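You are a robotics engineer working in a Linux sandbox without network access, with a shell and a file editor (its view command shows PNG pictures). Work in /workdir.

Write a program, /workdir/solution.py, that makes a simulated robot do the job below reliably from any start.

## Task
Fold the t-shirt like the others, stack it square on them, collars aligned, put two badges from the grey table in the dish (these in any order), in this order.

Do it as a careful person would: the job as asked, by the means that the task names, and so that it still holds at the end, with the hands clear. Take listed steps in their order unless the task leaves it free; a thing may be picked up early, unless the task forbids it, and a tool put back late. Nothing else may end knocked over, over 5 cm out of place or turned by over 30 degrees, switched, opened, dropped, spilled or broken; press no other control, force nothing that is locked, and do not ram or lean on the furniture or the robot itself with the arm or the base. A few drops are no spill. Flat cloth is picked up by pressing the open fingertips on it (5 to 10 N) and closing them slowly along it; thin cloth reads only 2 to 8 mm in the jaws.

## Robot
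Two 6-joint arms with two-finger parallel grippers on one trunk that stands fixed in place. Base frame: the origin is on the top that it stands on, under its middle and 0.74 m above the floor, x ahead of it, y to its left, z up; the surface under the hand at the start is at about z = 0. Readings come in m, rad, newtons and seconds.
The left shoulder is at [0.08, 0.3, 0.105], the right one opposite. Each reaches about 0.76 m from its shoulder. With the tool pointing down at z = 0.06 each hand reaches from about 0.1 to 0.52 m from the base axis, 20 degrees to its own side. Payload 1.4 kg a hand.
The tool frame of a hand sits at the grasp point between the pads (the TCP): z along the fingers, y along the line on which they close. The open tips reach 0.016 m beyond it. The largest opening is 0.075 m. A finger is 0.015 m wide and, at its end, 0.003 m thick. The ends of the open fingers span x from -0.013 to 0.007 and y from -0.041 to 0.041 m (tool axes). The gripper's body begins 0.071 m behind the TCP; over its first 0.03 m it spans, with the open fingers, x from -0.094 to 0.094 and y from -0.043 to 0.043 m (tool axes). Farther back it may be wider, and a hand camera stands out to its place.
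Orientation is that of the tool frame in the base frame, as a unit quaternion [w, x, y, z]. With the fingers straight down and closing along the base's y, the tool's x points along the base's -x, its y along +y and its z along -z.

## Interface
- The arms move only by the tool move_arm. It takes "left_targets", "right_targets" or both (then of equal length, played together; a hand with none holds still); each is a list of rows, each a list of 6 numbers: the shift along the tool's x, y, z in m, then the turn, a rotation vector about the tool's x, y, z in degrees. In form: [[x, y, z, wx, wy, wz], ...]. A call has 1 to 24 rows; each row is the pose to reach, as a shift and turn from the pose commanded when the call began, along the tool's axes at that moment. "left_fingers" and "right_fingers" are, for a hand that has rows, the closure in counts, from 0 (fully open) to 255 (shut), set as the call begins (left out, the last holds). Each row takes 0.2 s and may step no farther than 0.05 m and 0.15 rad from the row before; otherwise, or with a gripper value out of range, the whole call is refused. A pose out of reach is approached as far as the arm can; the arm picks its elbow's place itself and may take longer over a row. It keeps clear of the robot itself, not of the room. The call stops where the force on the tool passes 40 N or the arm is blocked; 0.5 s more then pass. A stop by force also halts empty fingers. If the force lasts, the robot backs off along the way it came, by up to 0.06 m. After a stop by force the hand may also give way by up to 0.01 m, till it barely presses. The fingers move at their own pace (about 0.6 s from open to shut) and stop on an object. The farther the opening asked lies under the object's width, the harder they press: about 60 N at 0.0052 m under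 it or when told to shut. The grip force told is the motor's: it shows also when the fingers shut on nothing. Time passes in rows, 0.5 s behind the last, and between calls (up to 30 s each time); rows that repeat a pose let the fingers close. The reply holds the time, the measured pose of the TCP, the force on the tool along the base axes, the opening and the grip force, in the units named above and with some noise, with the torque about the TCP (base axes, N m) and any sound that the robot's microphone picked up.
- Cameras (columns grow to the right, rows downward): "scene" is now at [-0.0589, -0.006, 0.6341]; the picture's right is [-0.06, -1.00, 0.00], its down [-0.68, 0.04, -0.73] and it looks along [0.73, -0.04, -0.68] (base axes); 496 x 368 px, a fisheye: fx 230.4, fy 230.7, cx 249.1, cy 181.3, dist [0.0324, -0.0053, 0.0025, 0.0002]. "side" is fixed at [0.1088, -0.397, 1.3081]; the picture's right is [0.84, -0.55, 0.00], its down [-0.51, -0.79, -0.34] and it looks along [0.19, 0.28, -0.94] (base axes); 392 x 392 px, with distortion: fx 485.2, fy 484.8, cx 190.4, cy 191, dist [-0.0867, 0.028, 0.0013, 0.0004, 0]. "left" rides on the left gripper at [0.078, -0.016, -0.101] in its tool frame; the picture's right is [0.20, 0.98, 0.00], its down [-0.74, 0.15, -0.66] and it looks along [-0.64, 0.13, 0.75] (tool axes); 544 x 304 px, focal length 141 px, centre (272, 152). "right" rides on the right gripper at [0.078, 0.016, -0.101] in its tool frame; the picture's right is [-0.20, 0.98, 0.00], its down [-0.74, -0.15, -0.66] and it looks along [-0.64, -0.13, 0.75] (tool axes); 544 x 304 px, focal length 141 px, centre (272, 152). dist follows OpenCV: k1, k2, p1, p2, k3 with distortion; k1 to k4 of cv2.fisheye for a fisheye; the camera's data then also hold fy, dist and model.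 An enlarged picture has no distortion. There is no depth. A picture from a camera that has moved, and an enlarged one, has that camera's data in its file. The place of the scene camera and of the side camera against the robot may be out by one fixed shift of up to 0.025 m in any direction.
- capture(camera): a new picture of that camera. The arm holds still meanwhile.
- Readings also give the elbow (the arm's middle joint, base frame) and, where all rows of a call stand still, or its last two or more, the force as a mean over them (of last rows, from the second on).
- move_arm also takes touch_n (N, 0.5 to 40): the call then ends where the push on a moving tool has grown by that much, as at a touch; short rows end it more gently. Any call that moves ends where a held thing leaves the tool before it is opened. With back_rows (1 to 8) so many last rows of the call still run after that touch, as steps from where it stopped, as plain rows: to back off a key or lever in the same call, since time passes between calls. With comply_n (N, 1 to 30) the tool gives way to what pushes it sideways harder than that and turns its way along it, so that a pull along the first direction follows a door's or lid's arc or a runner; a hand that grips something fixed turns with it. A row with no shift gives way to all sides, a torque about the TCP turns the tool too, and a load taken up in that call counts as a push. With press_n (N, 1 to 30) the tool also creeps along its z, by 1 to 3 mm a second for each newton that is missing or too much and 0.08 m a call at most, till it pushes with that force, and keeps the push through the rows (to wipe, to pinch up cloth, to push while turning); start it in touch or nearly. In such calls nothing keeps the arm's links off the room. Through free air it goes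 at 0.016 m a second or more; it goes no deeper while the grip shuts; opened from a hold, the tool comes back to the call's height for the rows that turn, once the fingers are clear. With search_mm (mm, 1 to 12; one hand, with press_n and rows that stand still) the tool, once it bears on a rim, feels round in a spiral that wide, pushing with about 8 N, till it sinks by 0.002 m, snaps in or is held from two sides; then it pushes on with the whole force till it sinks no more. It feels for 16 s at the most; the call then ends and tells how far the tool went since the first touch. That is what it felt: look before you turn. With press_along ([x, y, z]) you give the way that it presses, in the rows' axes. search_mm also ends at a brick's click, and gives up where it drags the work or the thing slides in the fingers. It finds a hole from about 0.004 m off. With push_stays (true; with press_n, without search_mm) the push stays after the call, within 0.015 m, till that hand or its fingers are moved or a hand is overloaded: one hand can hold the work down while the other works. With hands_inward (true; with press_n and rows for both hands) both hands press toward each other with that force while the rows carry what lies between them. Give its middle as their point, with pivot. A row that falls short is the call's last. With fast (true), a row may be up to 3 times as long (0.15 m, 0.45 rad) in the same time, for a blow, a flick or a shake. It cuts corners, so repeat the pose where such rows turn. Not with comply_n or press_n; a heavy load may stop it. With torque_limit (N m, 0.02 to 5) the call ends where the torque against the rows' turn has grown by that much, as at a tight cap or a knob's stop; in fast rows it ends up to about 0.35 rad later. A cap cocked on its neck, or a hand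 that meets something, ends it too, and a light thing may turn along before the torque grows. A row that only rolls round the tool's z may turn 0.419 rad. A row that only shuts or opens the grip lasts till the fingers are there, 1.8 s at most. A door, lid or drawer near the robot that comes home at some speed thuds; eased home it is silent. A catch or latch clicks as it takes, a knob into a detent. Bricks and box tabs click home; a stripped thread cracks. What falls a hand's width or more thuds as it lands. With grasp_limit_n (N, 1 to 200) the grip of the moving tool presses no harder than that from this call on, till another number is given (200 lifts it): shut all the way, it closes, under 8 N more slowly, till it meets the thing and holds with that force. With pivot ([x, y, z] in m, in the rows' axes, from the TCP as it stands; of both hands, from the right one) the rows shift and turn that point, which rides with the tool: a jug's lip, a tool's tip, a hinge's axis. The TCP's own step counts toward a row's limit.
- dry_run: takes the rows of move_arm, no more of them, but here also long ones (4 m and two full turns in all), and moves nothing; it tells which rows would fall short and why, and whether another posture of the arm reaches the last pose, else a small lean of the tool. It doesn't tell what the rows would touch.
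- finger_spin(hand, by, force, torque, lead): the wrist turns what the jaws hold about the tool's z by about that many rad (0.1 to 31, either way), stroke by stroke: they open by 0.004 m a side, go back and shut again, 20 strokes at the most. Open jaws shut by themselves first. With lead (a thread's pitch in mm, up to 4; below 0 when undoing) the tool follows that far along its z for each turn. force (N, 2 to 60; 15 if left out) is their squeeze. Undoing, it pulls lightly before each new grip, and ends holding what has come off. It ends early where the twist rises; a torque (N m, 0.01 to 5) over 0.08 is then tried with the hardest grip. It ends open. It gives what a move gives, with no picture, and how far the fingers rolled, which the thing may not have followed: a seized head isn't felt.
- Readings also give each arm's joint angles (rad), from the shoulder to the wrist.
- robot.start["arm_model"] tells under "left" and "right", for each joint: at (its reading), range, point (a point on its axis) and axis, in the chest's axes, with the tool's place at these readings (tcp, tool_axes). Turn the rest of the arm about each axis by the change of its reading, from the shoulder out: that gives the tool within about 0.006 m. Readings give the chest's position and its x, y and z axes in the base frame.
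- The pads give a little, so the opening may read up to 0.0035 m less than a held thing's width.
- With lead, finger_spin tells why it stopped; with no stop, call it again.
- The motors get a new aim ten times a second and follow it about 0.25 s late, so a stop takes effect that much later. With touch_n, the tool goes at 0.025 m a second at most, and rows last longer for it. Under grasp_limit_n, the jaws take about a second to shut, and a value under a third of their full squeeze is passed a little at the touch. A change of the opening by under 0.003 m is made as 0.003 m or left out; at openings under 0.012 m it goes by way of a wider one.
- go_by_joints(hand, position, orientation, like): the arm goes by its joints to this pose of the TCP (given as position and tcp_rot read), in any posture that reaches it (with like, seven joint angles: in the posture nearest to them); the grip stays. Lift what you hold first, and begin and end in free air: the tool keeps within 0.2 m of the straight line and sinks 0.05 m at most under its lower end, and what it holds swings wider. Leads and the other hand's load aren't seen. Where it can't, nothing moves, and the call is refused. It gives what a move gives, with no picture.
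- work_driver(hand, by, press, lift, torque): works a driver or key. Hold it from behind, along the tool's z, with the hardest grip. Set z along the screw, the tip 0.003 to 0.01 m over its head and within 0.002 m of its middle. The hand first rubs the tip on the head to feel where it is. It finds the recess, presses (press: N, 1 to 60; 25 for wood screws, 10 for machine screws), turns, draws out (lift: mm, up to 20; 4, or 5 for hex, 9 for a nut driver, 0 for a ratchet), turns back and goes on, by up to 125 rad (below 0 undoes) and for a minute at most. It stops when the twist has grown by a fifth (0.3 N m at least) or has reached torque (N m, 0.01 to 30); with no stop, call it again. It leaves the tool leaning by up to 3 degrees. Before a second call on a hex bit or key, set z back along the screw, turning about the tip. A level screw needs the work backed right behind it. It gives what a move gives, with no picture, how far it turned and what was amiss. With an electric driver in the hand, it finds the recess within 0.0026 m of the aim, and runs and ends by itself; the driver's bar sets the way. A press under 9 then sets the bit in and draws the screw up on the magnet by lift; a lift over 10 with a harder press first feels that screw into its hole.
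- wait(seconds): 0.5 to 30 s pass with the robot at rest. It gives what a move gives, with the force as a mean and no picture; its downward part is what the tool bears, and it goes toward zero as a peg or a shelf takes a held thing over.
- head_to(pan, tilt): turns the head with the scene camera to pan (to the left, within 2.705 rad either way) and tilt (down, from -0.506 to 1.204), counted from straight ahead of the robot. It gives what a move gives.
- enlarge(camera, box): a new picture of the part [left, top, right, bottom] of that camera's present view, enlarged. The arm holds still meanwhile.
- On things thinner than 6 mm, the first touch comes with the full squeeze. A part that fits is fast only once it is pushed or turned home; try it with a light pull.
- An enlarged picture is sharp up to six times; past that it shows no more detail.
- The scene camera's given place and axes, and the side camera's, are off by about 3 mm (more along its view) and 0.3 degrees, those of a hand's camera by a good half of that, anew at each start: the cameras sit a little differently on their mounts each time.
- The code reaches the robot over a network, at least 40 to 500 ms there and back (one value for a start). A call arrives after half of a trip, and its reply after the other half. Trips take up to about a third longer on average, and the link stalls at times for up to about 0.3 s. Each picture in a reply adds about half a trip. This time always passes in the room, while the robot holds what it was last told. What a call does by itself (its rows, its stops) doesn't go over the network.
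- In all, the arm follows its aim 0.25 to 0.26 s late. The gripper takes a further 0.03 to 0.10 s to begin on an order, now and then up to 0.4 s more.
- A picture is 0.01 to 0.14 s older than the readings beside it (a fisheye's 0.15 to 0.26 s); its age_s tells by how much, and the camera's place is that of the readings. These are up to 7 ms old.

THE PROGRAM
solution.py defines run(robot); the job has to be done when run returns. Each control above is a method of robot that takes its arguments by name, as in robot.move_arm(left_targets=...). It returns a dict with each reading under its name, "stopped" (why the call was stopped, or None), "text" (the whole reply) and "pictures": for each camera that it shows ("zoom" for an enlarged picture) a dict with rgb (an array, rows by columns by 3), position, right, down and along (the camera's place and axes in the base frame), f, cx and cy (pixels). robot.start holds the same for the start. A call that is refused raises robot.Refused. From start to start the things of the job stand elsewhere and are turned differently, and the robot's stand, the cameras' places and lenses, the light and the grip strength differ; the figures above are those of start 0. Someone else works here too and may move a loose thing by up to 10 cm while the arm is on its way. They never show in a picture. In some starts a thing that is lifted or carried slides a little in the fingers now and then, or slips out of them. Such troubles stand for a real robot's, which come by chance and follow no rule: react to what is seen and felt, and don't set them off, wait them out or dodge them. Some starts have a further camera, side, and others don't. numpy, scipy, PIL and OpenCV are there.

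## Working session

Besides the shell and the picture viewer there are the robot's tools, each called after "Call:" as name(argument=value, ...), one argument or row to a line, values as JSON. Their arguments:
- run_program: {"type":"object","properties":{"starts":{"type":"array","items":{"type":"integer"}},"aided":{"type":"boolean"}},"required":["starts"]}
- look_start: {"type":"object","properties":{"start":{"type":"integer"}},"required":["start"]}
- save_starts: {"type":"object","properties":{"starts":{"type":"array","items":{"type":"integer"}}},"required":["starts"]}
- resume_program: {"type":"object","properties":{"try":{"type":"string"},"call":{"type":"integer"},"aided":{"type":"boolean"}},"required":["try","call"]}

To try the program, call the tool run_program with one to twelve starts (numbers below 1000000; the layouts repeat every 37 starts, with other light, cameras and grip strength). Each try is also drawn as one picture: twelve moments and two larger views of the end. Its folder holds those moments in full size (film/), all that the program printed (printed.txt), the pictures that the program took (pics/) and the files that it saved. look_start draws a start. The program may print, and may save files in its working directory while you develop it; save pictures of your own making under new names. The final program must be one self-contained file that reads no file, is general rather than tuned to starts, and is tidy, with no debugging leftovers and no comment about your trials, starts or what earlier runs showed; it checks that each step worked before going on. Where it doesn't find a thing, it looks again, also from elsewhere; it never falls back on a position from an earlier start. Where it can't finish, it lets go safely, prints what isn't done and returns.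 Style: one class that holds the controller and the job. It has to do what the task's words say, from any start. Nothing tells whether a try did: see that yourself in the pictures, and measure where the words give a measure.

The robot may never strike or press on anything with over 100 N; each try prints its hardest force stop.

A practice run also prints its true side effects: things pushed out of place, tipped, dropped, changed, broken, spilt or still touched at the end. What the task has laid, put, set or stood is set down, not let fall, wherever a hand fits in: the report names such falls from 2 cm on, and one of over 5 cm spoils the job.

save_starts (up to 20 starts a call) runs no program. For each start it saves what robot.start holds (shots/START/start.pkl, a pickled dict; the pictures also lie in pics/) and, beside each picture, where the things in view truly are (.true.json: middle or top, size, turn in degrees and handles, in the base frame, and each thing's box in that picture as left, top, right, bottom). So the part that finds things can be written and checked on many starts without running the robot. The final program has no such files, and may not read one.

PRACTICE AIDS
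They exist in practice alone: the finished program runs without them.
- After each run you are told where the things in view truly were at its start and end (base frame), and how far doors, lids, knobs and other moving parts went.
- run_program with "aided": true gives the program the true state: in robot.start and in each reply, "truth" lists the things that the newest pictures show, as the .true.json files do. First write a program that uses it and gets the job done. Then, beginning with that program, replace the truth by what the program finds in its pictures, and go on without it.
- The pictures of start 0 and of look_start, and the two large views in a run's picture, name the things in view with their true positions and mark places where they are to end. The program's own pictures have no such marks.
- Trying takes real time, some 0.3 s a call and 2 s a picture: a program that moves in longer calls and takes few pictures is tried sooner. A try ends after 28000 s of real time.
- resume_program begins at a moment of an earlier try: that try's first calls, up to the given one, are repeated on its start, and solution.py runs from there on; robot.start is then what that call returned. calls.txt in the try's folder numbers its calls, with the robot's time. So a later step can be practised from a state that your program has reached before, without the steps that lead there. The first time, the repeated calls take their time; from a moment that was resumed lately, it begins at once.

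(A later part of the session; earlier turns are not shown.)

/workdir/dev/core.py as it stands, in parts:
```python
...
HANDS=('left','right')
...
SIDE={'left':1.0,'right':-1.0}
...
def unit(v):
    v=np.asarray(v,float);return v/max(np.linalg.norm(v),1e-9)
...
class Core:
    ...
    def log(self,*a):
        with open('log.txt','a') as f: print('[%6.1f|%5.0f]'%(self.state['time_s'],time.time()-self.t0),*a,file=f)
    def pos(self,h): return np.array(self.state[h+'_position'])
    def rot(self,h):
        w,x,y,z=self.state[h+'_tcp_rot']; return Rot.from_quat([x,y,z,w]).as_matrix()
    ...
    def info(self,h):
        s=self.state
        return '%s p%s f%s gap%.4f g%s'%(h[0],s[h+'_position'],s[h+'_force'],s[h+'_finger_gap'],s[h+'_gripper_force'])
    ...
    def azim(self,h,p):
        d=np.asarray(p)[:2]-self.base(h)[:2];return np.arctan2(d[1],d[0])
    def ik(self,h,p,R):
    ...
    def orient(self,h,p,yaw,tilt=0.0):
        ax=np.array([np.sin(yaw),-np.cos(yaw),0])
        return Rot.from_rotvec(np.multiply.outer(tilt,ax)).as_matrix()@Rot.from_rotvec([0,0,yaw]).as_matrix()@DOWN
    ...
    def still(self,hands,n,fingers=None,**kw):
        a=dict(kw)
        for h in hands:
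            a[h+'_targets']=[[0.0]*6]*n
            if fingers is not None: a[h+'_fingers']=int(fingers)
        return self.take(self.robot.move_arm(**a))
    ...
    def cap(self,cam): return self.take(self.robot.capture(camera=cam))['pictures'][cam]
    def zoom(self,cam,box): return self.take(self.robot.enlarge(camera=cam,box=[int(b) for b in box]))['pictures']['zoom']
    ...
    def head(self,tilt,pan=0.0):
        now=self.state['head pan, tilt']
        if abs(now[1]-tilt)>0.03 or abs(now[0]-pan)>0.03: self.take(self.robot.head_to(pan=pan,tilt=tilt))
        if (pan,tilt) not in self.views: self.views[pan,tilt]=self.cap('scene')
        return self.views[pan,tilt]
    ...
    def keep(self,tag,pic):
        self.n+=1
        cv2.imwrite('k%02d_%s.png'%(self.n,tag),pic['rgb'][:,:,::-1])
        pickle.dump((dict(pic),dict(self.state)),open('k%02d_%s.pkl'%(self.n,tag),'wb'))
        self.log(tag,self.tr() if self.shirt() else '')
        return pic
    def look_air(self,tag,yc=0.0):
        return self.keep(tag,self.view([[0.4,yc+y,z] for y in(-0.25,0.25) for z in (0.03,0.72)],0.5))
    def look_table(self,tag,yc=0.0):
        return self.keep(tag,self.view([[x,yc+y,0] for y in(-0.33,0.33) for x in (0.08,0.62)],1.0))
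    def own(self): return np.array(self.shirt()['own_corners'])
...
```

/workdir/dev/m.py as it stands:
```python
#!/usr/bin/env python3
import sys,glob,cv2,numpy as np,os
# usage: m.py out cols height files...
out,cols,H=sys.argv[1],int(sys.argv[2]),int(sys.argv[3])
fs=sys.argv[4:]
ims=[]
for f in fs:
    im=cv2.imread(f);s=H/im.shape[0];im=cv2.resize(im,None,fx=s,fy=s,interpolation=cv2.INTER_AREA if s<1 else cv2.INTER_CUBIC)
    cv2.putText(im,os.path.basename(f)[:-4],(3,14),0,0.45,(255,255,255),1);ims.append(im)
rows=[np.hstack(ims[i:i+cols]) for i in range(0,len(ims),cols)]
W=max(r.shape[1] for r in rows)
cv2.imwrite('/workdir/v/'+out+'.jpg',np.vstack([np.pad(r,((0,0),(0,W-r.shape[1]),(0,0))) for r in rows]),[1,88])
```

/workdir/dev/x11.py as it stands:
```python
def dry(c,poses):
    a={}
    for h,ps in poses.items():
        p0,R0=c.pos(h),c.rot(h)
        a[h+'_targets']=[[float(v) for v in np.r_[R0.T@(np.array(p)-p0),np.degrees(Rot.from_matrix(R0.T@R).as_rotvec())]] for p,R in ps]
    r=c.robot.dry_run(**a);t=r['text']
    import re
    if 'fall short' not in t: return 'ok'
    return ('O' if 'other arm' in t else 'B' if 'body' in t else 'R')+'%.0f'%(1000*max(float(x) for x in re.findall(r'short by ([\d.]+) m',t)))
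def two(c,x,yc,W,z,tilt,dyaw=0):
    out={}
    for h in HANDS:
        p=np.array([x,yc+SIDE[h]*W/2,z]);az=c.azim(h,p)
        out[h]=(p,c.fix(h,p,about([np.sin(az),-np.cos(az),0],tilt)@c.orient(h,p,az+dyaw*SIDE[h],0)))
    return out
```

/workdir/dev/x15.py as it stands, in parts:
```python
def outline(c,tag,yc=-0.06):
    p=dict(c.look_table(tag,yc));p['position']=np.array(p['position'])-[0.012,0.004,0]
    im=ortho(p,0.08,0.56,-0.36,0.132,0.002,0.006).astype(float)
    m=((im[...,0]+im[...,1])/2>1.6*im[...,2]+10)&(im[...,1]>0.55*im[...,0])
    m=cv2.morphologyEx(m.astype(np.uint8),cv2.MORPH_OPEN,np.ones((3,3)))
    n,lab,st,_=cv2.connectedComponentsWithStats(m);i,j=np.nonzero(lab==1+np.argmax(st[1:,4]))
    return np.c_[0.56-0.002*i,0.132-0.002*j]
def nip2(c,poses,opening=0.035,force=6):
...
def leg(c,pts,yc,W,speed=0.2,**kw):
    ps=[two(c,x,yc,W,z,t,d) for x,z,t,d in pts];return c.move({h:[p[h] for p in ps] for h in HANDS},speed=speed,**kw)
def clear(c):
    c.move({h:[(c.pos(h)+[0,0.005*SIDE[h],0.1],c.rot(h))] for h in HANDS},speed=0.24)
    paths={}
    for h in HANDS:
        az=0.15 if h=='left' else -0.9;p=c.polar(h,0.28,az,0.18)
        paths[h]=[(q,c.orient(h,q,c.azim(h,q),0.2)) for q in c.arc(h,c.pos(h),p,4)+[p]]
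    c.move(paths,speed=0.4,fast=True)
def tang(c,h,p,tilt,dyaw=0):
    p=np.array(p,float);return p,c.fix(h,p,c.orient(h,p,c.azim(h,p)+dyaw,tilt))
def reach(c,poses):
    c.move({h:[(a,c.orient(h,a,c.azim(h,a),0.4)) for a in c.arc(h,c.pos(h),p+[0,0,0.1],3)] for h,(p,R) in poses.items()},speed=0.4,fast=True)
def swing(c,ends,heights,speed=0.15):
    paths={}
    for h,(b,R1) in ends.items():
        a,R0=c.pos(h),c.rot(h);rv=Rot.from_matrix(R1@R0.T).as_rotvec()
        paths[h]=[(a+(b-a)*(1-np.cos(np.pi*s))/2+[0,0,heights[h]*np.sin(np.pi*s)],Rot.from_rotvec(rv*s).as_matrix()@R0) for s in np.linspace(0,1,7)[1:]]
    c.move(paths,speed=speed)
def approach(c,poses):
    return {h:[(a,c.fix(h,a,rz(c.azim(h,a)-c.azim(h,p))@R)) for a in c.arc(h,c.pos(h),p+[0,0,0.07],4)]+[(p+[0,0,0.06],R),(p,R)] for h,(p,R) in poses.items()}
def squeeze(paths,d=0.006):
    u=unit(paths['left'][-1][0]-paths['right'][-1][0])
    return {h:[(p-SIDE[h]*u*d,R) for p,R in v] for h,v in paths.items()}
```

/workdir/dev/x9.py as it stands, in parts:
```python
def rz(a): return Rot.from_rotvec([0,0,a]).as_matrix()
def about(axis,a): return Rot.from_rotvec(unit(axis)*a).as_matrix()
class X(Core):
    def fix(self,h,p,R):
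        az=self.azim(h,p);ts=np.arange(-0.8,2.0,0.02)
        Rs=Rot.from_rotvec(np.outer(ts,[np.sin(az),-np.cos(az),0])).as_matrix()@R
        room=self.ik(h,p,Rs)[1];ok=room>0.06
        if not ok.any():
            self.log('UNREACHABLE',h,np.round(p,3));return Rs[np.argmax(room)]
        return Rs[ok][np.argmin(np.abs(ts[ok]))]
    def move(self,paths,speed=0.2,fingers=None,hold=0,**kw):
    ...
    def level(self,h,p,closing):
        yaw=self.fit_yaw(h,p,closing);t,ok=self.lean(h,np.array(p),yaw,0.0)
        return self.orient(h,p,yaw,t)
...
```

View /workdir/v/a.jpg

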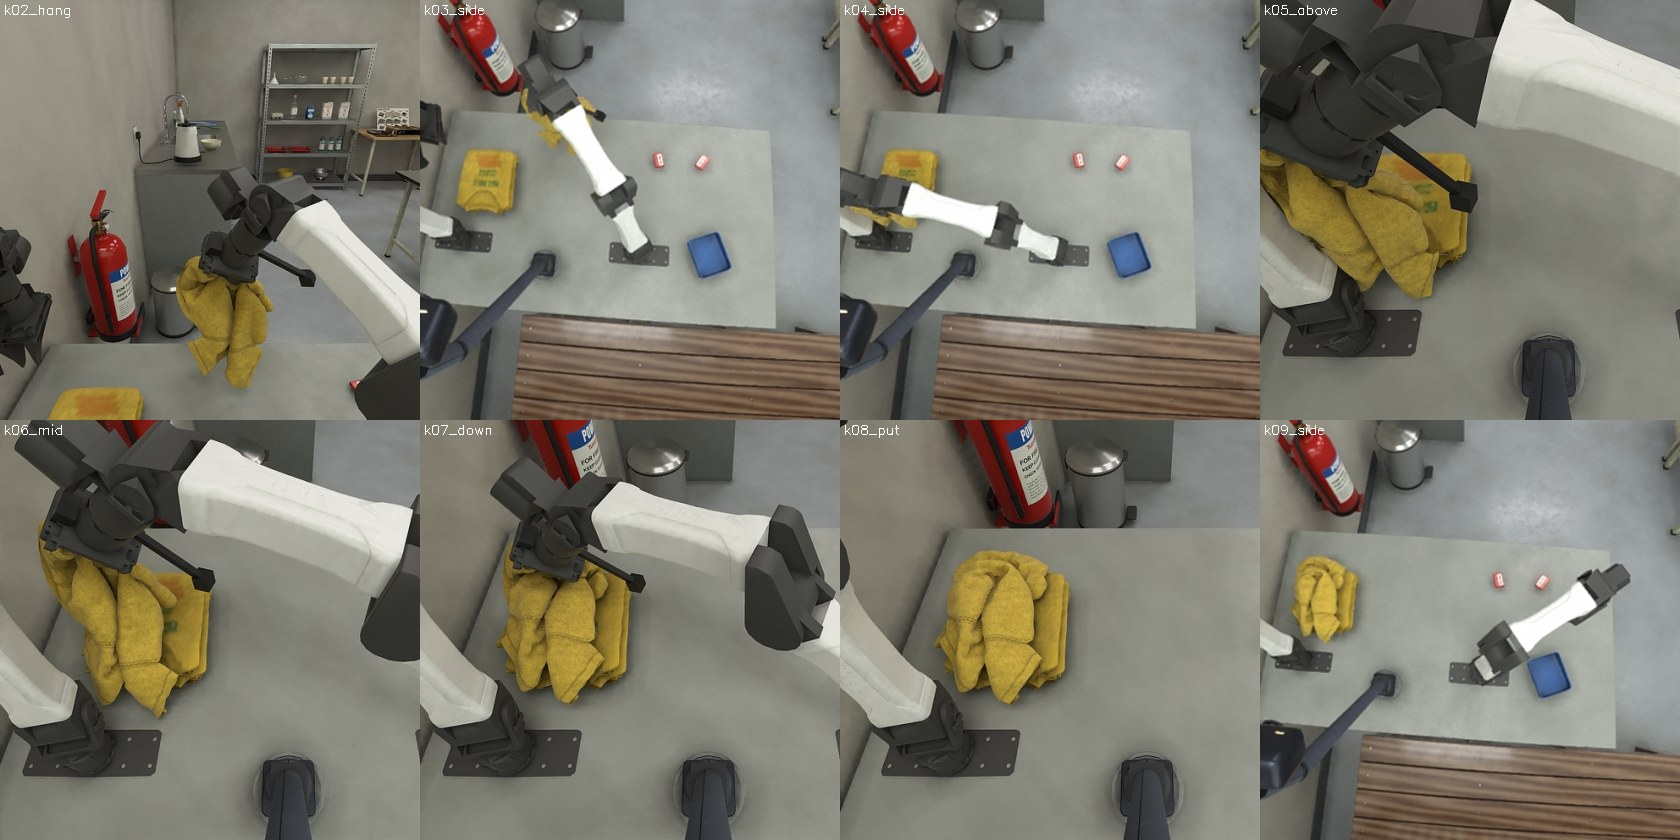

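```bash
cd /workdir; cat >> dev/x15.py <<'E'
def grip(c,h,p,z,closing,cam=None):
    p=np.array(p,float);z=unit(z);y=np.array(closing,float);y=unit(y-z*(y@z))
    Rs=[np.c_[np.cross(k*y,z),k*y,z] for k in (1,-1)]
    if cam is None: R=min(Rs,key=lambda R:abs(c.ik(h,p,R)[0][5]))
    else: R=max(Rs,key=lambda R:R[:,0]@cam)
    return p,c.fix(h,p,R)
def inward(h,a,fwd=0.0): return about([0,1,0],-fwd)@np.array([0,-SIDE[h]*np.sin(a),-np.cos(a)])
def sides(c,P):
    x0=np.percentile(P[:,0],0.5)
    B=P[(P[:,0]>x0+0.06)&(P[:,0]<x0+0.16)];yc=(B[:,1].max()+B[:,1].min())/2
    for s in (-1,1):
        v=s*(P[:,1]-yc);S=P[(P[:,0]>0.38)&(v>0.1)];vs=s*(S[:,1]-yc);vm=min(vs.max(),0.24);tip=S[vs>vm-0.025]
        far=np.array([tip[:,0].mean(),yc+s*(vm-0.018),0.024])
        Hm=P[P[:,0]<x0+0.06];vh=(s*(Hm[:,1]-yc)).max();xh=Hm[s*(Hm[:,1]-yc)>vh-0.04][:,0].min()
        near=np.array([xh+0.022,yc+s*(vh-0.011),0.024]);tn=0.65 if s<0 else 0.2
        poses={'right':tang(c,'right',far,0.5),'left':tang(c,'left',near,tn)};c.log(far,near)
        reach(c,poses);nip2(c,poses,0.04)
        ends={};hs={}
        for h,t in (('right',0.5),('left',tn)):
            p=poses[h][0].copy();r=s*(p[1]-yc)-0.095;p[1]-=s*(2*r-0.02);p[2]=0.032;hs[h]=0.7*r
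            ends[h]=(p,c.fix(h,p,about([s,0,0],0.35 if h=='right' else 0)@(c.orient(h,p,c.azim(h,poses[h][0]),t))))
        swing(c,ends,hs);c.log('laid',c.info('left'),c.info('right'));c.still(HANDS,1,fingers=170);clear(c)
        P=outline(c,'side');c.log([(x,P[np.abs(P[:,0]-x)<0.005,1].min().round(3),P[np.abs(P[:,0]-x)<0.005,1].max().round(3)) for x in (0.18,0.25,0.32,0.4,0.48)])
    return P
E
cat > dev/e20.py <<'E'
def job(c):
    yc=-0.05;Y=np.pi/2
    c.look_table('s',yc);o=c.own()
    pts={'left':np.r_[o[0][:2]+[-0.008,-0.016],0.024],'right':np.r_[o[1][:2]+[-0.012,0.018],0.024]}
    nip2(c,{h:(p,c.level(h,p,Y)) for h,p in pts.items()},0.04)
    c.keep('L',c.cap('left'));c.keep('R',c.cap('right'))
    W=np.linalg.norm(c.pos('left')-c.pos('right'))+0.005
    leg(c,[(0.45,0.15,0.2,0),(0.50,0.50,0.9,0)],yc,W,speed=0.24,hold=1);x=0.155
    leg(c,[(0.59,0.47,0.9,0),(0.57,0.38,0.9,0),(0.30,0.11,0.5,0.2),(x+0.05,0.05,0.4,0.5),(x,0.04,0.4,0.6)],yc,W);c.look_table('laid',yc)
    c.still(HANDS,1,fingers=170);clear(c)
    P=sides(c,outline(c,'o'))
    x0=np.percentile(P[:,0],0.5);x1=np.percentile(P[:,0],99.5);xp=x0+0.008
    Hm=P[np.abs(P[:,0]-x0-0.03)<0.015];yl,yr=Hm[:,1].max(),Hm[:,1].min();W=yl-yr-0.045;yc=(yl+yr)/2;c.log(x0,x1,yl,yr)
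    best=None
    for al,ar in ((0.55,0.4),(0.7,0.4),(0.7,0.3),(0.85,0.3),(0.85,0.15),(0.7,0.55),(1.0,0.15)):
        poses={h:grip(c,h,[xp,yc+SIDE[h]*W/2,0.026],inward(h,a),[1,0,0]) for h,a in zip(HANDS,(al,ar))}
        r=dry(c,squeeze(approach(c,poses)));c.log(al,ar,r)
        if r=='ok' and best is None: best=poses
    if best is None: return
    c.move({h:v[:-2] for h,v in approach(c,best).items()},speed=0.4,fast=True);nip2(c,best,0.05)
    fold=x1-0.222;xe=2*fold-xp-0.025
    swing(c,{h:grip(c,h,[xe,yc+SIDE[h]*W/2,0.05],inward(h,0.6),[1,0,0],best[h][1][:,0]) for h in HANDS},{h:0.11 for h in HANDS});c.look_table('over',yc)
    c.still(HANDS,1,fingers=150);clear(c)
    P=outline(c,'half');c.log(np.percentile(P,[0.5,99.5],axis=0))
def run(robot):
    c=X(robot)
    try: job(c)
    except StopIteration as e: c.log('gave up',e)
E
cat dev/core.py dev/x9.py dev/x11.py dev/x15.py dev/e20.py > solution.py
```

```text
(no output)
```

Call:
resume_program(
  try="009_start34",
  call=33,
  aided=true,
)

```text
start 34: the program ran to its end; ended at 142 s after 53 calls; force stops 0; side effects: none; picture: runs/025_start34/film.png
truly, at the start (base frame, m): yellow t-shirt middle [0.311, -0.186, 0.022], its own corners (two of the hem, then the upper outer ends) [[0.364, -0.17, 0.003], [0.306, -0.191, 0.002], [0.287, -0.12, 0.001], [0.338, -0.306, 0.002]], the middle of its top edge [0.26, -0.214, 0.002], 22% lying open; badge middle [0.397, -0.503, 0.008], turned 148.0 degrees; badge dish top [0.072, -0.529, 0.004], turned 22.0 degrees; badge middle [0.393, -0.348, 0.008], turned 13.0 degrees; dish middle [0.072, -0.529, 0.015], turned 22.0 degrees; folded yellow t-shirt middle [0.264, 0.234, 0.052], turned 90.0 degrees; folded yellow t-shirt middle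 [0.256, 0.229, 0.031], turned 91.0 degrees; folded yellow t-shirt middle [0.264, 0.237, 0.01], turned 89.0 degrees; fire extinguisher middle [0.801, 0.359, 0.07], turned 0.0 degrees
truly, at the end (base frame, m): yellow t-shirt middle [0.405, -0.035, 0.017], its own corners (two of the hem, then the upper outer ends) [[0.494, 0.026, 0.01], [0.516, -0.08, 0.013], [0.435, -0.04, 0.012], [0.45, 0.065, 0.012]], the middle of its top edge [0.51, -0.052, 0.002], 27% lying open; badge middle [0.397, -0.503, 0.008], turned 148.0 degrees; badge dish top [0.072, -0.529, 0.004], turned 22.0 degrees; badge middle [0.393, -0.348, 0.008], turned 13.0 degrees; folded yellow t-shirt middle [0.264, 0.234, 0.052], turned 90.0 degrees; folded yellow t-shirt middle [0.256, 0.229, 0.031], turned 91.0 degrees; folded yellow t-shirt middle [0.264, 0.237, 0.01], turned 89.0 degrees; dish middle [0.072, -0.529, 0.015], turned 22.0 degrees
```

```bash
cd /workdir; R=runs/025_start34; sed 's/np.float64//g' $R/log.txt | cut -c1-200 | grep -v own; python3 dev/m.py a 4 420 $R/k0[2-9]*.png; tail -1 $R/calls.txt
```

```text
[  65.0|   40] nip l p[0.5253, -0.0265, 0.0231] f[-5.0, 3.3, 3.4] gap0.0023 g59.2 r p[0.5237, -0.2984, 0.0173] f[1.8, -0.9, 5.8] gap0.0037 g16.0
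[  78.1|  104] [ 0.4462549 -0.238      0.024    ] [ 0.18  -0.193  0.024]
[  89.9|  154] nip r p[0.4521, -0.2346, 0.0154] f[-2.8, -0.5, 2.3] gap0.0022 g58.9 l p[0.1857, -0.2045, 0.0295] f[1.1, -1.5, 5.4] gap0.0028 g8.9
[  92.8|  176] laid l p[0.1771, -0.103, 0.0303] f[-0.2, -2.3, 4.8] gap0.0025 g7.7 r p[0.4471, -0.0613, 0.0295] f[-5.0, -5.2, -0.5] gap0.0022 g59.4
[  94.9|  191] SHORT left 0.038 ['left hand out of reach, approached as far as the arm can: row 3 (row 3: the arm would meet the other arm; short by 0.034 m and 0.0 rad)', 'stops so far: 1']
[  97.3|  197] [(0.18, (-0.14), (0.104)), (0.25, (-0.144), (0.104)), (0.32, (-0.144), (0.108)), (0.4, (-0.14), (0.132)), (0.48, (-0.15), (0.132))]
[  97.3|  197] [0.43605938 0.114      0.024     ] [0.16  0.095 0.024]
[ 109.7|  256] nip r p[0.4429, 0.1182, 0.0182] f[3.3, 3.4, 4.7] gap0.0035 g26.2 l p[0.1602, 0.094, 0.0222] f[1.1, -2.2, 9.4] gap0.0034 g59.2
[ 111.6|  271] laid l p[0.1619, 0.0271, 0.0304] f[1.1, 0.7, 3.2] gap0.0034 g59.6 r p[0.433, 0.0029, 0.0282] f[4.5, 3.1, 0.5] gap0.0034 g26.3
[ 121.3|  328] [(0.18, (-0.136), (0.046)), (0.25, (-0.138), (0.054)), (0.32, (-0.138), (0.054)), (0.4, (-0.132), (0.058)), (0.48, (-0.138), (0.068))]
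[ 121.3|  328] 0.13800000000000007 0.534 0.046 -0.136
[ 121.3|  328] 0.55 0.4 ok
[ 121.3|  329] 0.7 0.4 ok
[ 121.3|  329] 0.7 0.3 ok
[ 121.3|  329] 0.85 0.3 ok
[ 121.3|  329] 0.85 0.15 ok
[ 121.3|  330] 0.7 0.55 ok
[ 121.3|  330] 1.0 0.15 ok
[ 133.1|  403] nip l p[0.146, 0.0143, 0.0291] f[2.0, -1.2, 3.4] gap0.0048 g58.7 r p[0.1482, -0.1089, 0.0209] f[0.0, 0.5, 2.5] gap0.0073 g11.8
[ 142.4|  470] [[ 0.32  -0.142]
 [ 0.532  0.062]]
86 142.4 s enlarge
```

View /workdir/v/a.jpg

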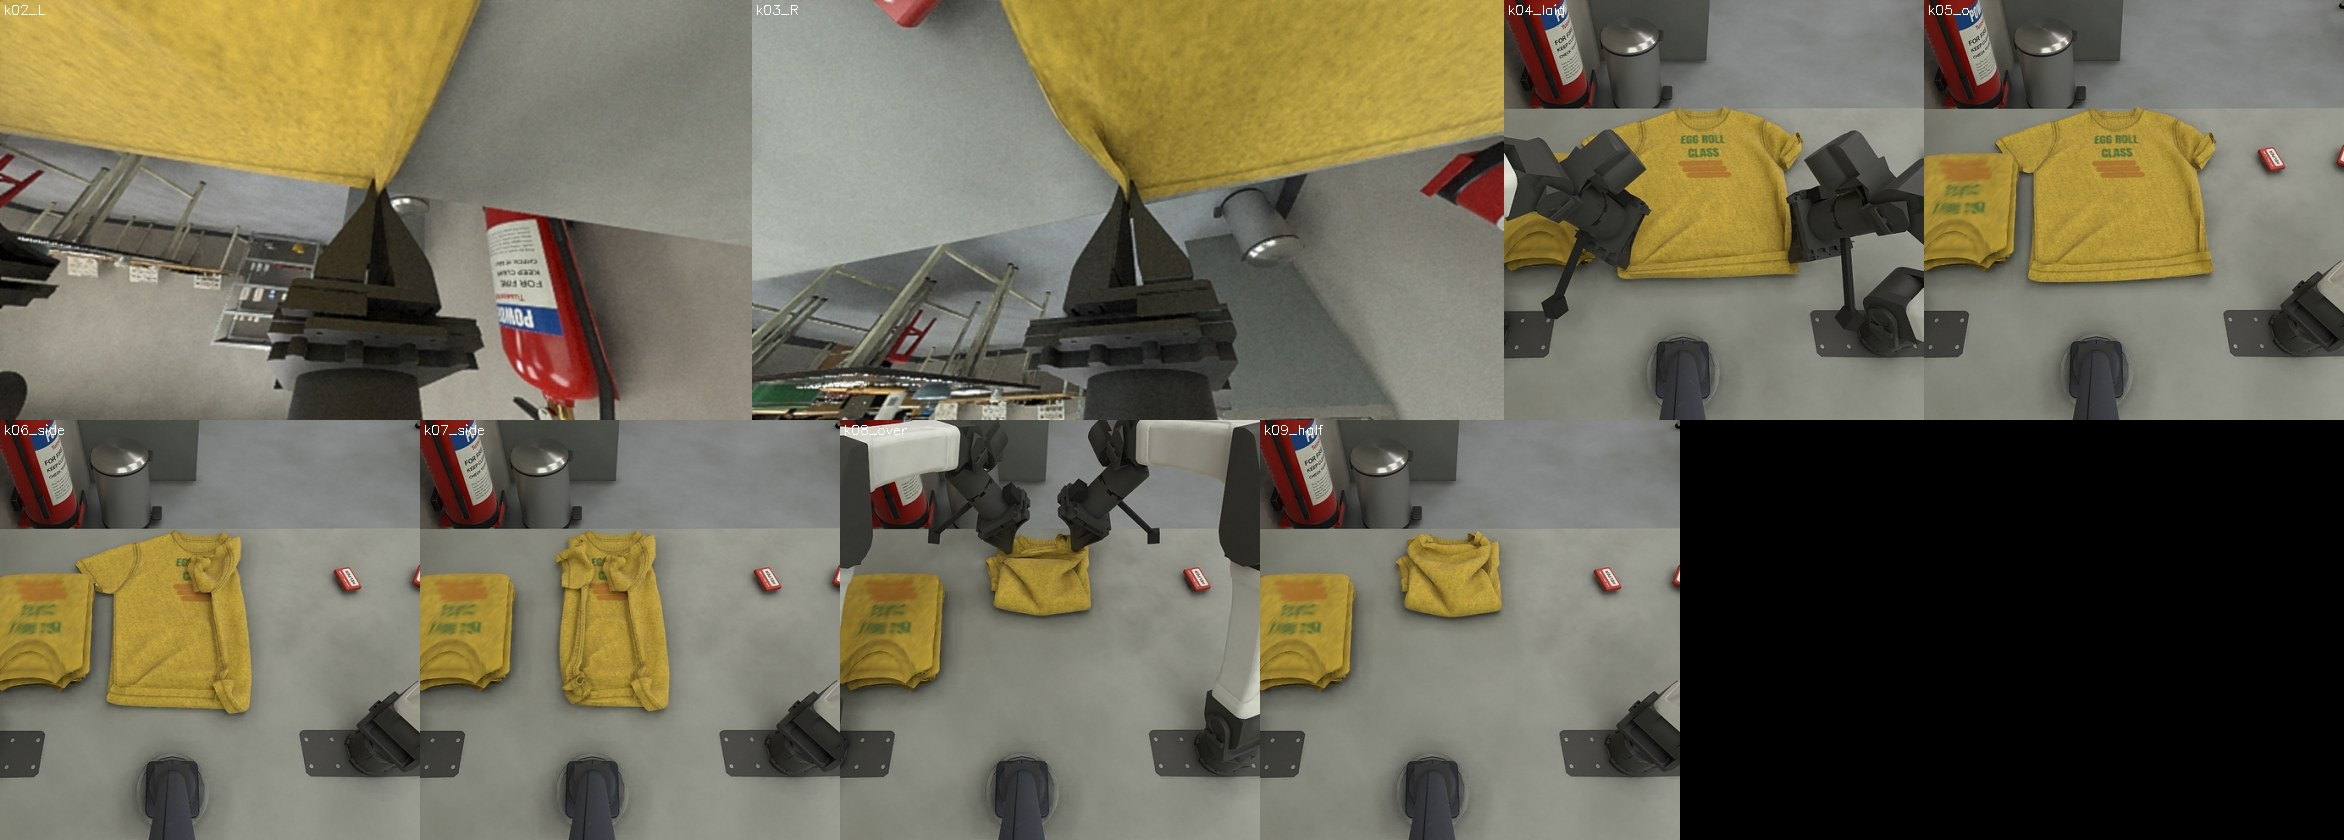

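```bash
cd /workdir; grep -n enlarge runs/025_start34/calls.txt | tail -5; cat > dev/e21.py <<'E'
def job(c):
    yc=-0.04;W=0.15;xp=0.332;L=0.2
    G=lambda x,z,a=0.55,f=0.0,w=W:{h:grip(c,h,[x,yc+SIDE[h]*w/2,z],inward(h,a,f),about([0,1,0],-f)@[1,0,0],[-0.3,SIDE[h],0]) for h in HANDS}
    best=G(xp,0.026);c.log(dry(c,squeeze(approach(c,best))))
    c.move({h:v[:-2] for h,v in approach(c,best).items()},speed=0.4,fast=True);nip2(c,best,0.05)
    def go(pts,speed=0.15,**kw):
        ps=[G(*a) for a in pts];c.move({h:[p[h] for p in ps] for h in HANDS},speed=speed,**kw)
    go([(0.35,0.10,0.55,0,0.16),(0.41,0.19,0.6,0.2,0.16)]);c.look_table('slope',yc)
    go([(0.44,0.29,0.7,0.5,0.16)],hold=3);c.look_air('hang',yc)
    x0=0.27
    go([(x0,0.29,0.7,0.4,0.16),(x0,0.225,0.7,0.3,0.16)]);c.look_table('hang',yc)
    go([(x0+L*np.sin(a)*(1-0.06*np.sin(2*a))+0.01*a,0.015+0.02*np.sin(a)**2+L*np.cos(a)*(1-0.06*np.sin(2*a)),0.6,0.1,0.16) for a in np.linspace(0,np.pi/2,6)[1:]],0.12)
    c.look_table('down',yc);c.still(HANDS,1,fingers=150);clear(c)
    P=outline(c,'put');c.log(np.percentile(P,[0.5,99.5],axis=0))
def run(robot):
    c=X(robot)
    try: job(c)
    except StopIteration as e: c.log('gave up',e)
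E
cat dev/core.py dev/x9.py dev/x11.py dev/x15.py dev/e21.py > solution.py
```

```text
48:48 78.1 s enlarge
58:58 97.3 s enlarge
68:68 121.4 s enlarge
82:82 137.2 s enlarge
86:86 142.4 s enlarge
```

Call:
resume_program(
  try="025_start34",
  call=86,
  aided=true,
)

```text
start 34: the program ran to its end; ended at 169 s after 22 calls; force stops 0; side effects: none; picture: runs/026_start34/film.png
truly, at the start (base frame, m): yellow t-shirt middle [0.311, -0.186, 0.022], its own corners (two of the hem, then the upper outer ends) [[0.364, -0.17, 0.003], [0.306, -0.191, 0.002], [0.287, -0.12, 0.001], [0.338, -0.306, 0.002]], the middle of its top edge [0.26, -0.214, 0.002], 22% lying open; badge middle [0.397, -0.503, 0.008], turned 148.0 degrees; badge dish top [0.072, -0.529, 0.004], turned 22.0 degrees; badge middle [0.393, -0.348, 0.008], turned 13.0 degrees; dish middle [0.072, -0.529, 0.015], turned 22.0 degrees; folded yellow t-shirt middle [0.264, 0.234, 0.052], turned 90.0 degrees; folded yellow t-shirt middle [0.256, 0.229, 0.031], turned 91.0 degrees; folded yellow t-shirt middle [0.264, 0.237, 0.01], turned 89.0 degrees; fire extinguisher middle [0.801, 0.359, 0.07], turned 0.0 degrees
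truly, at the end (base frame, m): yellow t-shirt middle [0.454, -0.038, 0.018], its own corners (two of the hem, then the upper outer ends) [[0.401, 0.05, 0.003], [0.394, -0.087, 0.002], [0.409, -0.039, 0.003], [0.402, 0.055, 0.009]], the middle of its top edge [0.33, -0.067, 0.002], 27% lying open; badge middle [0.397, -0.503, 0.008], turned 148.0 degrees; badge dish top [0.072, -0.529, 0.004], turned 22.0 degrees; badge middle [0.393, -0.348, 0.008], turned 13.0 degrees; folded yellow t-shirt middle [0.264, 0.234, 0.052], turned 90.0 degrees; folded yellow t-shirt middle [0.256, 0.229, 0.031], turned 91.0 degrees; folded yellow t-shirt middle [0.264, 0.237, 0.01], turned 89.0 degrees; dish middle [0.072, -0.529, 0.015], turned 22.0 degrees
```

```bash
cd /workdir; R=runs/026_start34; sed 's/np.float64//g' $R/log.txt | cut -c1-200 | grep -v own; python3 dev/m.py a 5 400 $R/k0*.png; tail -1 $R/calls.txt
```

```text
[ 142.4|    0] ok
[ 150.6|   36] nip l p[0.3335, 0.0302, 0.0274] f[2.2, -0.7, 8.7] gap0.0060 g58.9 r p[0.3361, -0.1088, 0.0207] f[-1.5, -1.2, 2.9] gap0.0059 g45.5
[ 168.9|  155] [[ 0.326 -0.156]
 [ 0.56   0.064]]
108 168.9 s enlarge
```

View /workdir/v/a.jpg

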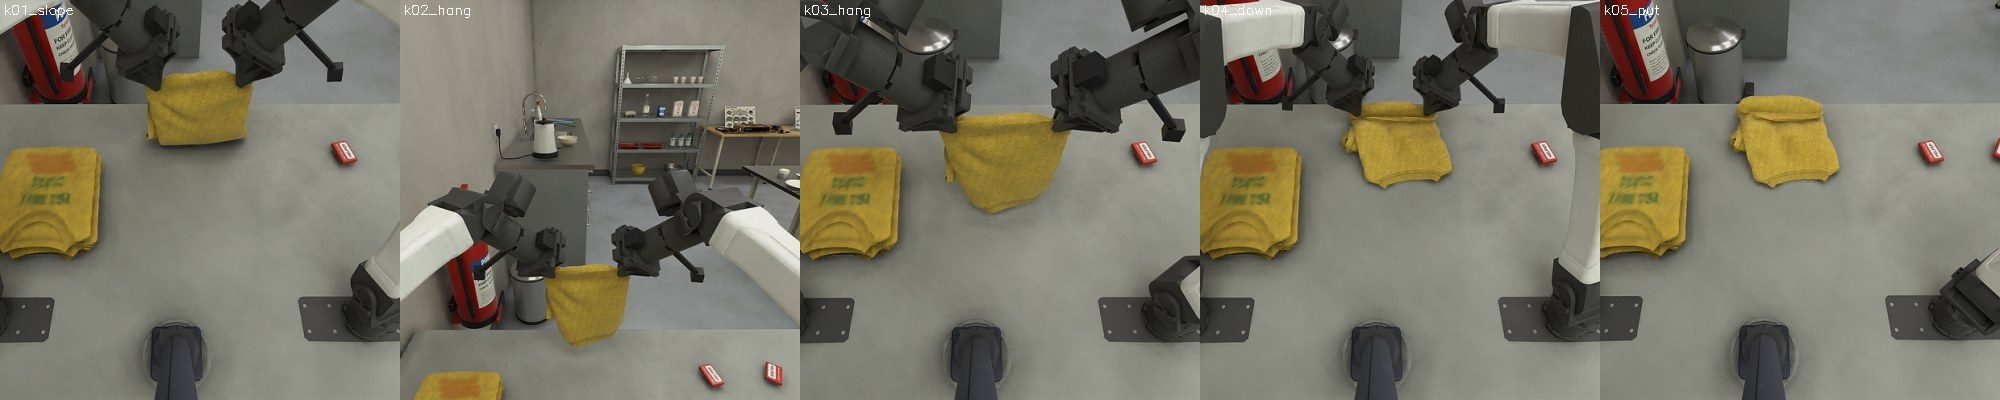

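```bash
cd /workdir; cat > dev/e22.py <<'E'
def slabs(c,tag):
    c.cap('scene');T=sorted([t for t in c.state['truth'] if t['name'].startswith('folded')],key=lambda t:t['centre'][2])
    c.log(tag,[(t['centre'][:2],t['yaw']) for t in T],c.info('left'));return T
def pile(c):
    h='left';c.head(0.9,0.7);T=slabs(c,'start');p=np.array(T[-1]['centre']);a=np.radians(T[-1]['yaw']);lat=np.array([np.cos(a),np.sin(a),0]);ax=np.array([lat[1],-lat[0],0])
    v={0.475:0,0.49:1,0.51:2,0.53:3};v=v[min(v,key=lambda k:abs(k-p[1]))];c.log('variant',v)
    if v<2:
        q=np.r_[p[:2],0.062+0.022];_,R=grip(c,h,q,[0,0,-1],lat)
        c.move({h:[(q+[0,0,0.06],R),(q,R)]},fingers={h:0});c.still([h],5,press_n=(4,10)[v]);slabs(c,'pressed')
        c.move({h:[(c.pos(h)+0.08*lat,c.rot(h))]},speed=0.08,press_n=(4,10)[v]);slabs(c,'dragged')
        c.move({h:[(c.pos(h),rz(0.4)@c.rot(h))]},speed=0.08,press_n=(4,10)[v]);slabs(c,'turned')
        c.keep('s',c.zoom('scene',[100,60,400,360]))
        c.move({h:[(c.pos(h)+[0,0,0.06],c.rot(h))]});slabs(c,'left')
    else:
        lean=(0.45,0.0)[v-2];z=-ax*0+lat*np.sin(lean)*-1+[0,0,-np.cos(lean)]
        q=np.r_[p[:2],0.024]+lat*0.13;_,R=grip(c,h,q,z,ax)
        c.move({h:[(np.r_[c.pos(h)[:2],0.16],c.rot(h)),(q+[0,0,0.12],R),(q,R)]},fingers={h:0});slabs(c,'down')
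        c.keep('s',c.zoom('scene',[100,60,400,360]))
        c.move({h:[(q-lat*0.06,R)]},speed=0.08);slabs(c,'pushed')
        c.keep('s',c.cap('left'))
        c.move({h:[(q-lat*0.14,R)]},speed=0.12);slabs(c,'pushed')
        c.move({h:[(q-lat*0.12,R),(q-lat*0.12+[0,0,0.1],R)]});slabs(c,'left')
def fold(c):
    P=outline(c,'strip')
    x0=np.percentile(P[:,0],0.5);x1=np.percentile(P[:,0],99.5);xp=x1-0.018
    Hm=P[np.abs(P[:,0]-x1+0.035)<0.01];yl,yr=Hm[:,1].max(),Hm[:,1].min();W=min(yl-yr,0.19)-0.035;yc=(yl+yr)/2;c.log(x0,x1,yl,yr)
    G=lambda x,z,a=0.55,f=0.0,w=W:{h:grip(c,h,[x,yc+SIDE[h]*w/2,z],inward(h,a,f),about([0,1,0],-f)@[1,0,0],[-0.3,SIDE[h],0]) for h in HANDS}
    def go(pts,speed=0.15,**kw):
        ps=[G(*a) for a in pts];c.move({h:[p[h] for p in ps] for h in HANDS},speed=speed,**kw)
    best=G(xp,0.026,0.7);c.log(dry(c,squeeze(approach(c,best))),[best[h][1][:,1].round(2) for h in HANDS])
    c.move({h:v[:-2] for h,v in approach(c,best).items()},speed=0.4,fast=True);nip2(c,best,0.04)
    c.keep('L',c.cap('left'));w=W+0.008
    go([(0.52,0.12,0.6,0.3,w),(0.51,0.25,0.6,0.7,w)]);P=outline(c,'up');xh=np.percentile(P[:,0],0.5);c.log('hem',xh)
    xe=xh-0.047+0.02
    go([(xe+0.17,0.20,0.5,0.9,w),(xe+0.07,0.125,0.45,1.0,w),(xe,0.06,0.4,1.0,w)]);c.look_table('down',yc)
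    c.still(HANDS,1,fingers=170);c.move({h:[(c.pos(h)-c.rot(h)[:,2]*0.03,c.rot(h))] for h in HANDS});clear(c)
    P=outline(c,'half');c.log(np.percentile(P,[0.5,99.5],axis=0))
def run(robot):
    c=X(robot)
    try: pile(c) if c.state['time_s']<5 else fold(c)
    except StopIteration as e: c.log('gave up',e)
E
cat dev/core.py dev/x9.py dev/x11.py dev/x15.py dev/e22.py > solution.py
```

```text
(no output)
```

Call:
resume_program(
  try="025_start34",
  call=68,
  aided=true,
)

```text
start 34: the program ran to its end; ended at 147 s after 22 calls; force stops 0; side effects: none; picture: runs/027_start34/film.png
truly, at the start (base frame, m): yellow t-shirt middle [0.311, -0.186, 0.022], its own corners (two of the hem, then the upper outer ends) [[0.364, -0.17, 0.003], [0.306, -0.191, 0.002], [0.287, -0.12, 0.001], [0.338, -0.306, 0.002]], the middle of its top edge [0.26, -0.214, 0.002], 22% lying open; badge middle [0.397, -0.503, 0.008], turned 148.0 degrees; badge dish top [0.072, -0.529, 0.004], turned 22.0 degrees; badge middle [0.393, -0.348, 0.008], turned 13.0 degrees; dish middle [0.072, -0.529, 0.015], turned 22.0 degrees; folded yellow t-shirt middle [0.264, 0.234, 0.052], turned 90.0 degrees; folded yellow t-shirt middle [0.256, 0.229, 0.031], turned 91.0 degrees; folded yellow t-shirt middle [0.264, 0.237, 0.01], turned 89.0 degrees; fire extinguisher middle [0.801, 0.359, 0.07], turned 0.0 degrees
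truly, at the end (base frame, m): yellow t-shirt middle [0.388, -0.035, 0.016], its own corners (two of the hem, then the upper outer ends) [[0.332, 0.03, 0.027], [0.331, -0.039, 0.016], [0.378, -0.044, 0.015], [0.374, 0.023, 0.007]], the middle of its top edge [0.295, -0.037, 0.002], 28% lying open; badge middle [0.397, -0.503, 0.008], turned 148.0 degrees; badge dish top [0.072, -0.529, 0.004], turned 22.0 degrees; badge middle [0.393, -0.348, 0.008], turned 13.0 degrees; folded yellow t-shirt middle [0.264, 0.234, 0.052], turned 90.0 degrees; folded yellow t-shirt middle [0.256, 0.229, 0.031], turned 91.0 degrees; folded yellow t-shirt middle [0.264, 0.237, 0.01], turned 89.0 degrees; dish middle [0.072, -0.529, 0.015], turned 22.0 degrees
```

Call:
run_program(
  starts=[0,28,23,14],
  aided=true,
)

```text
start 0: the program ran to its end; ended at 13 s after 13 calls; force stops 0; side effects: shirt pile was pushed out of place; picture: runs/028_start0/film.png
truly, at the start (base frame, m): yellow t-shirt middle [0.4, 0.068, 0.022], its own corners (two of the hem, then the upper outer ends) [[0.444, 0.102, 0.003], [0.397, 0.061, 0.002], [0.353, 0.12, 0.001], [0.47, -0.034, 0.002]], the middle of its top edge [0.363, 0.023, 0.002], 22% lying open; badge middle [0.407, -0.086, 0.008], turned -54.0 degrees; badge dish top [0.437, -0.217, 0.004], turned -8.0 degrees; badge middle [0.422, -0.382, 0.008], turned -63.0 degrees; dish middle [0.437, -0.217, 0.015], turned -8.0 degrees; folded yellow t-shirt middle [0.349, 0.475, 0.052], turned 111.0 degrees; folded yellow t-shirt middle [0.345, 0.471, 0.031], turned 112.0 degrees; folded yellow t-shirt middle [0.348, 0.476, 0.01], turned 109.0 degrees
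truly, at the end (base frame, m): yellow t-shirt middle [0.4, 0.068, 0.022], its own corners (two of the hem, then the upper outer ends) [[0.444, 0.102, 0.003], [0.397, 0.061, 0.002], [0.353, 0.12, 0.001], [0.47, -0.034, 0.002]], the middle of its top edge [0.363, 0.023, 0.002], 22% lying open; badge middle [0.407, -0.086, 0.008], turned -54.0 degrees; badge dish top [0.437, -0.217, 0.004], turned -8.0 degrees; badge middle [0.422, -0.382, 0.008], turned -63.0 degrees; folded yellow t-shirt middle [0.323, 0.531, 0.052], turned 110.0 degrees; folded yellow t-shirt middle [0.32, 0.525, 0.031], turned 111.0 degrees; folded yellow t-shirt middle [0.324, 0.529, 0.01], turned 109.0 degrees; dish middle [0.437, -0.217, 0.015], turned -8.0 degrees

start 28: the program ran to its end; ended at 10 s after 13 calls; force stops 0; side effects: none; picture: runs/028_start28/film.png
truly, at the start (base frame, m): yellow t-shirt middle [0.361, 0.221, 0.022], its own corners (two of the hem, then the upper outer ends) [[0.415, 0.235, 0.003], [0.356, 0.216, 0.002], [0.341, 0.288, 0.001], [0.383, 0.1, 0.002]], the middle of its top edge [0.31, 0.195, 0.002], 22% lying open; badge middle [0.491, -0.043, 0.008], turned 160.0 degrees; badge dish top [0.477, -0.173, 0.004], turned -134.0 degrees; badge middle [0.239, 0.092, 0.008], turned -28.0 degrees; dish middle [0.477, -0.173, 0.015], turned -134.0 degrees; folded yellow t-shirt middle [0.341, 0.486, 0.052], turned 84.0 degrees; folded yellow t-shirt middle [0.335, 0.485, 0.031], turned 86.0 degrees; folded yellow t-shirt middle [0.341, 0.493, 0.01], turned 83.0 degrees
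truly, at the end (base frame, m): yellow t-shirt middle [0.361, 0.221, 0.022], its own corners (two of the hem, then the upper outer ends) [[0.415, 0.235, 0.003], [0.356, 0.216, 0.002], [0.341, 0.288, 0.001], [0.383, 0.1, 0.002]], the middle of its top edge [0.31, 0.195, 0.002], 22% lying open; badge middle [0.491, -0.043, 0.008], turned 160.0 degrees; badge dish top [0.477, -0.173, 0.004], turned -134.0 degrees; badge middle [0.239, 0.092, 0.008], turned -28.0 degrees; folded yellow t-shirt middle [0.341, 0.554, 0.052], turned 85.0 degrees; folded yellow t-shirt middle [0.338, 0.527, 0.031], turned 86.0 degrees; folded yellow t-shirt middle [0.344, 0.534, 0.01], turned 83.0 degrees; dish middle [0.477, -0.173, 0.015], turned -134.0 degrees

start 23: the program ran to its end; ended at 11 s after 13 calls; force stops 2, the hardest at 69 N; side effects: shirt pile is still touched; picture: runs/028_start23/film.png
truly, at the start (base frame, m): yellow t-shirt middle [0.364, 0.117, 0.022], its own corners (two of the hem, then the upper outer ends) [[0.419, 0.117, 0.003], [0.358, 0.113, 0.002], [0.359, 0.187, 0.001], [0.356, -0.006, 0.002]], the middle of its top edge [0.307, 0.104, 0.002], 22% lying open; badge middle [0.412, -0.217, 0.008], turned -53.0 degrees; badge dish top [0.212, -0.242, 0.004], turned 65.0 degrees; badge middle [0.424, -0.029, 0.008], turned -94.0 degrees; dish middle [0.212, -0.242, 0.015], turned 65.0 degrees; folded yellow t-shirt middle [0.331, 0.506, 0.052], turned 83.0 degrees; folded yellow t-shirt middle [0.325, 0.506, 0.031], turned 85.0 degrees; folded yellow t-shirt middle [0.332, 0.513, 0.01], turned 82.0 degrees
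truly, at the end (base frame, m): yellow t-shirt middle [0.364, 0.117, 0.022], its own corners (two of the hem, then the upper outer ends) [[0.419, 0.117, 0.003], [0.358, 0.113, 0.002], [0.359, 0.187, 0.001], [0.356, -0.006, 0.002]], the middle of its top edge [0.307, 0.104, 0.002], 22% lying open; badge middle [0.412, -0.217, 0.008], turned -53.0 degrees; badge dish top [0.212, -0.242, 0.004], turned 65.0 degrees; badge middle [0.424, -0.029, 0.008], turned -94.0 degrees; folded yellow t-shirt middle [0.331, 0.505, 0.049], turned 84.0 degrees; folded yellow t-shirt middle [0.325, 0.506, 0.031], turned 85.0 degrees; folded yellow t-shirt middle [0.332, 0.514, 0.01], turned 82.0 degrees; dish middle [0.212, -0.242, 0.015], turned 65.0 degrees

start 14: the program ran to its end; ended at 14 s after 13 calls; force stops 0; side effects: shirt pile was pushed out of place; picture: runs/028_start14/film.png
truly, at the start (base frame, m): yellow t-shirt middle [0.376, 0.214, 0.022], its own corners (two of the hem, then the upper outer ends) [[0.431, 0.223, 0.003], [0.371, 0.21, 0.002], [0.361, 0.283, 0.001], [0.387, 0.092, 0.002]], the middle of its top edge [0.322, 0.193, 0.002], 22% lying open; badge middle [0.491, -0.153, 0.008], turned -107.0 degrees; badge dish top [0.398, -0.025, 0.004], turned -80.0 degrees; badge middle [0.111, -0.119, 0.008], turned 52.0 degrees; folded yellow t-shirt middle [0.261, 0.529, 0.052], turned 98.0 degrees; folded yellow t-shirt middle [0.254, 0.518, 0.031], turned 99.0 degrees; folded yellow t-shirt middle [0.259, 0.525, 0.01], turned 96.0 degrees; dish middle [0.398, -0.025, 0.015], turned -80.0 degrees
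truly, at the end (base frame, m): yellow t-shirt middle [0.376, 0.214, 0.022], its own corners (two of the hem, then the upper outer ends) [[0.431, 0.223, 0.003], [0.371, 0.21, 0.002], [0.361, 0.283, 0.001], [0.387, 0.092, 0.002]], the middle of its top edge [0.322, 0.193, 0.002], 22% lying open; badge middle [0.491, -0.153, 0.008], turned -107.0 degrees; badge dish top [0.398, -0.025, 0.004], turned -80.0 degrees; badge middle [0.111, -0.119, 0.008], turned 52.0 degrees; folded yellow t-shirt middle [0.286, 0.424, 0.052], turned 104.0 degrees; folded yellow t-shirt middle [0.28, 0.416, 0.031], turned 105.0 degrees; folded yellow t-shirt middle [0.284, 0.42, 0.01], turned 103.0 degrees; dish middle [0.398, -0.025, 0.015], turned -80.0 degrees
```

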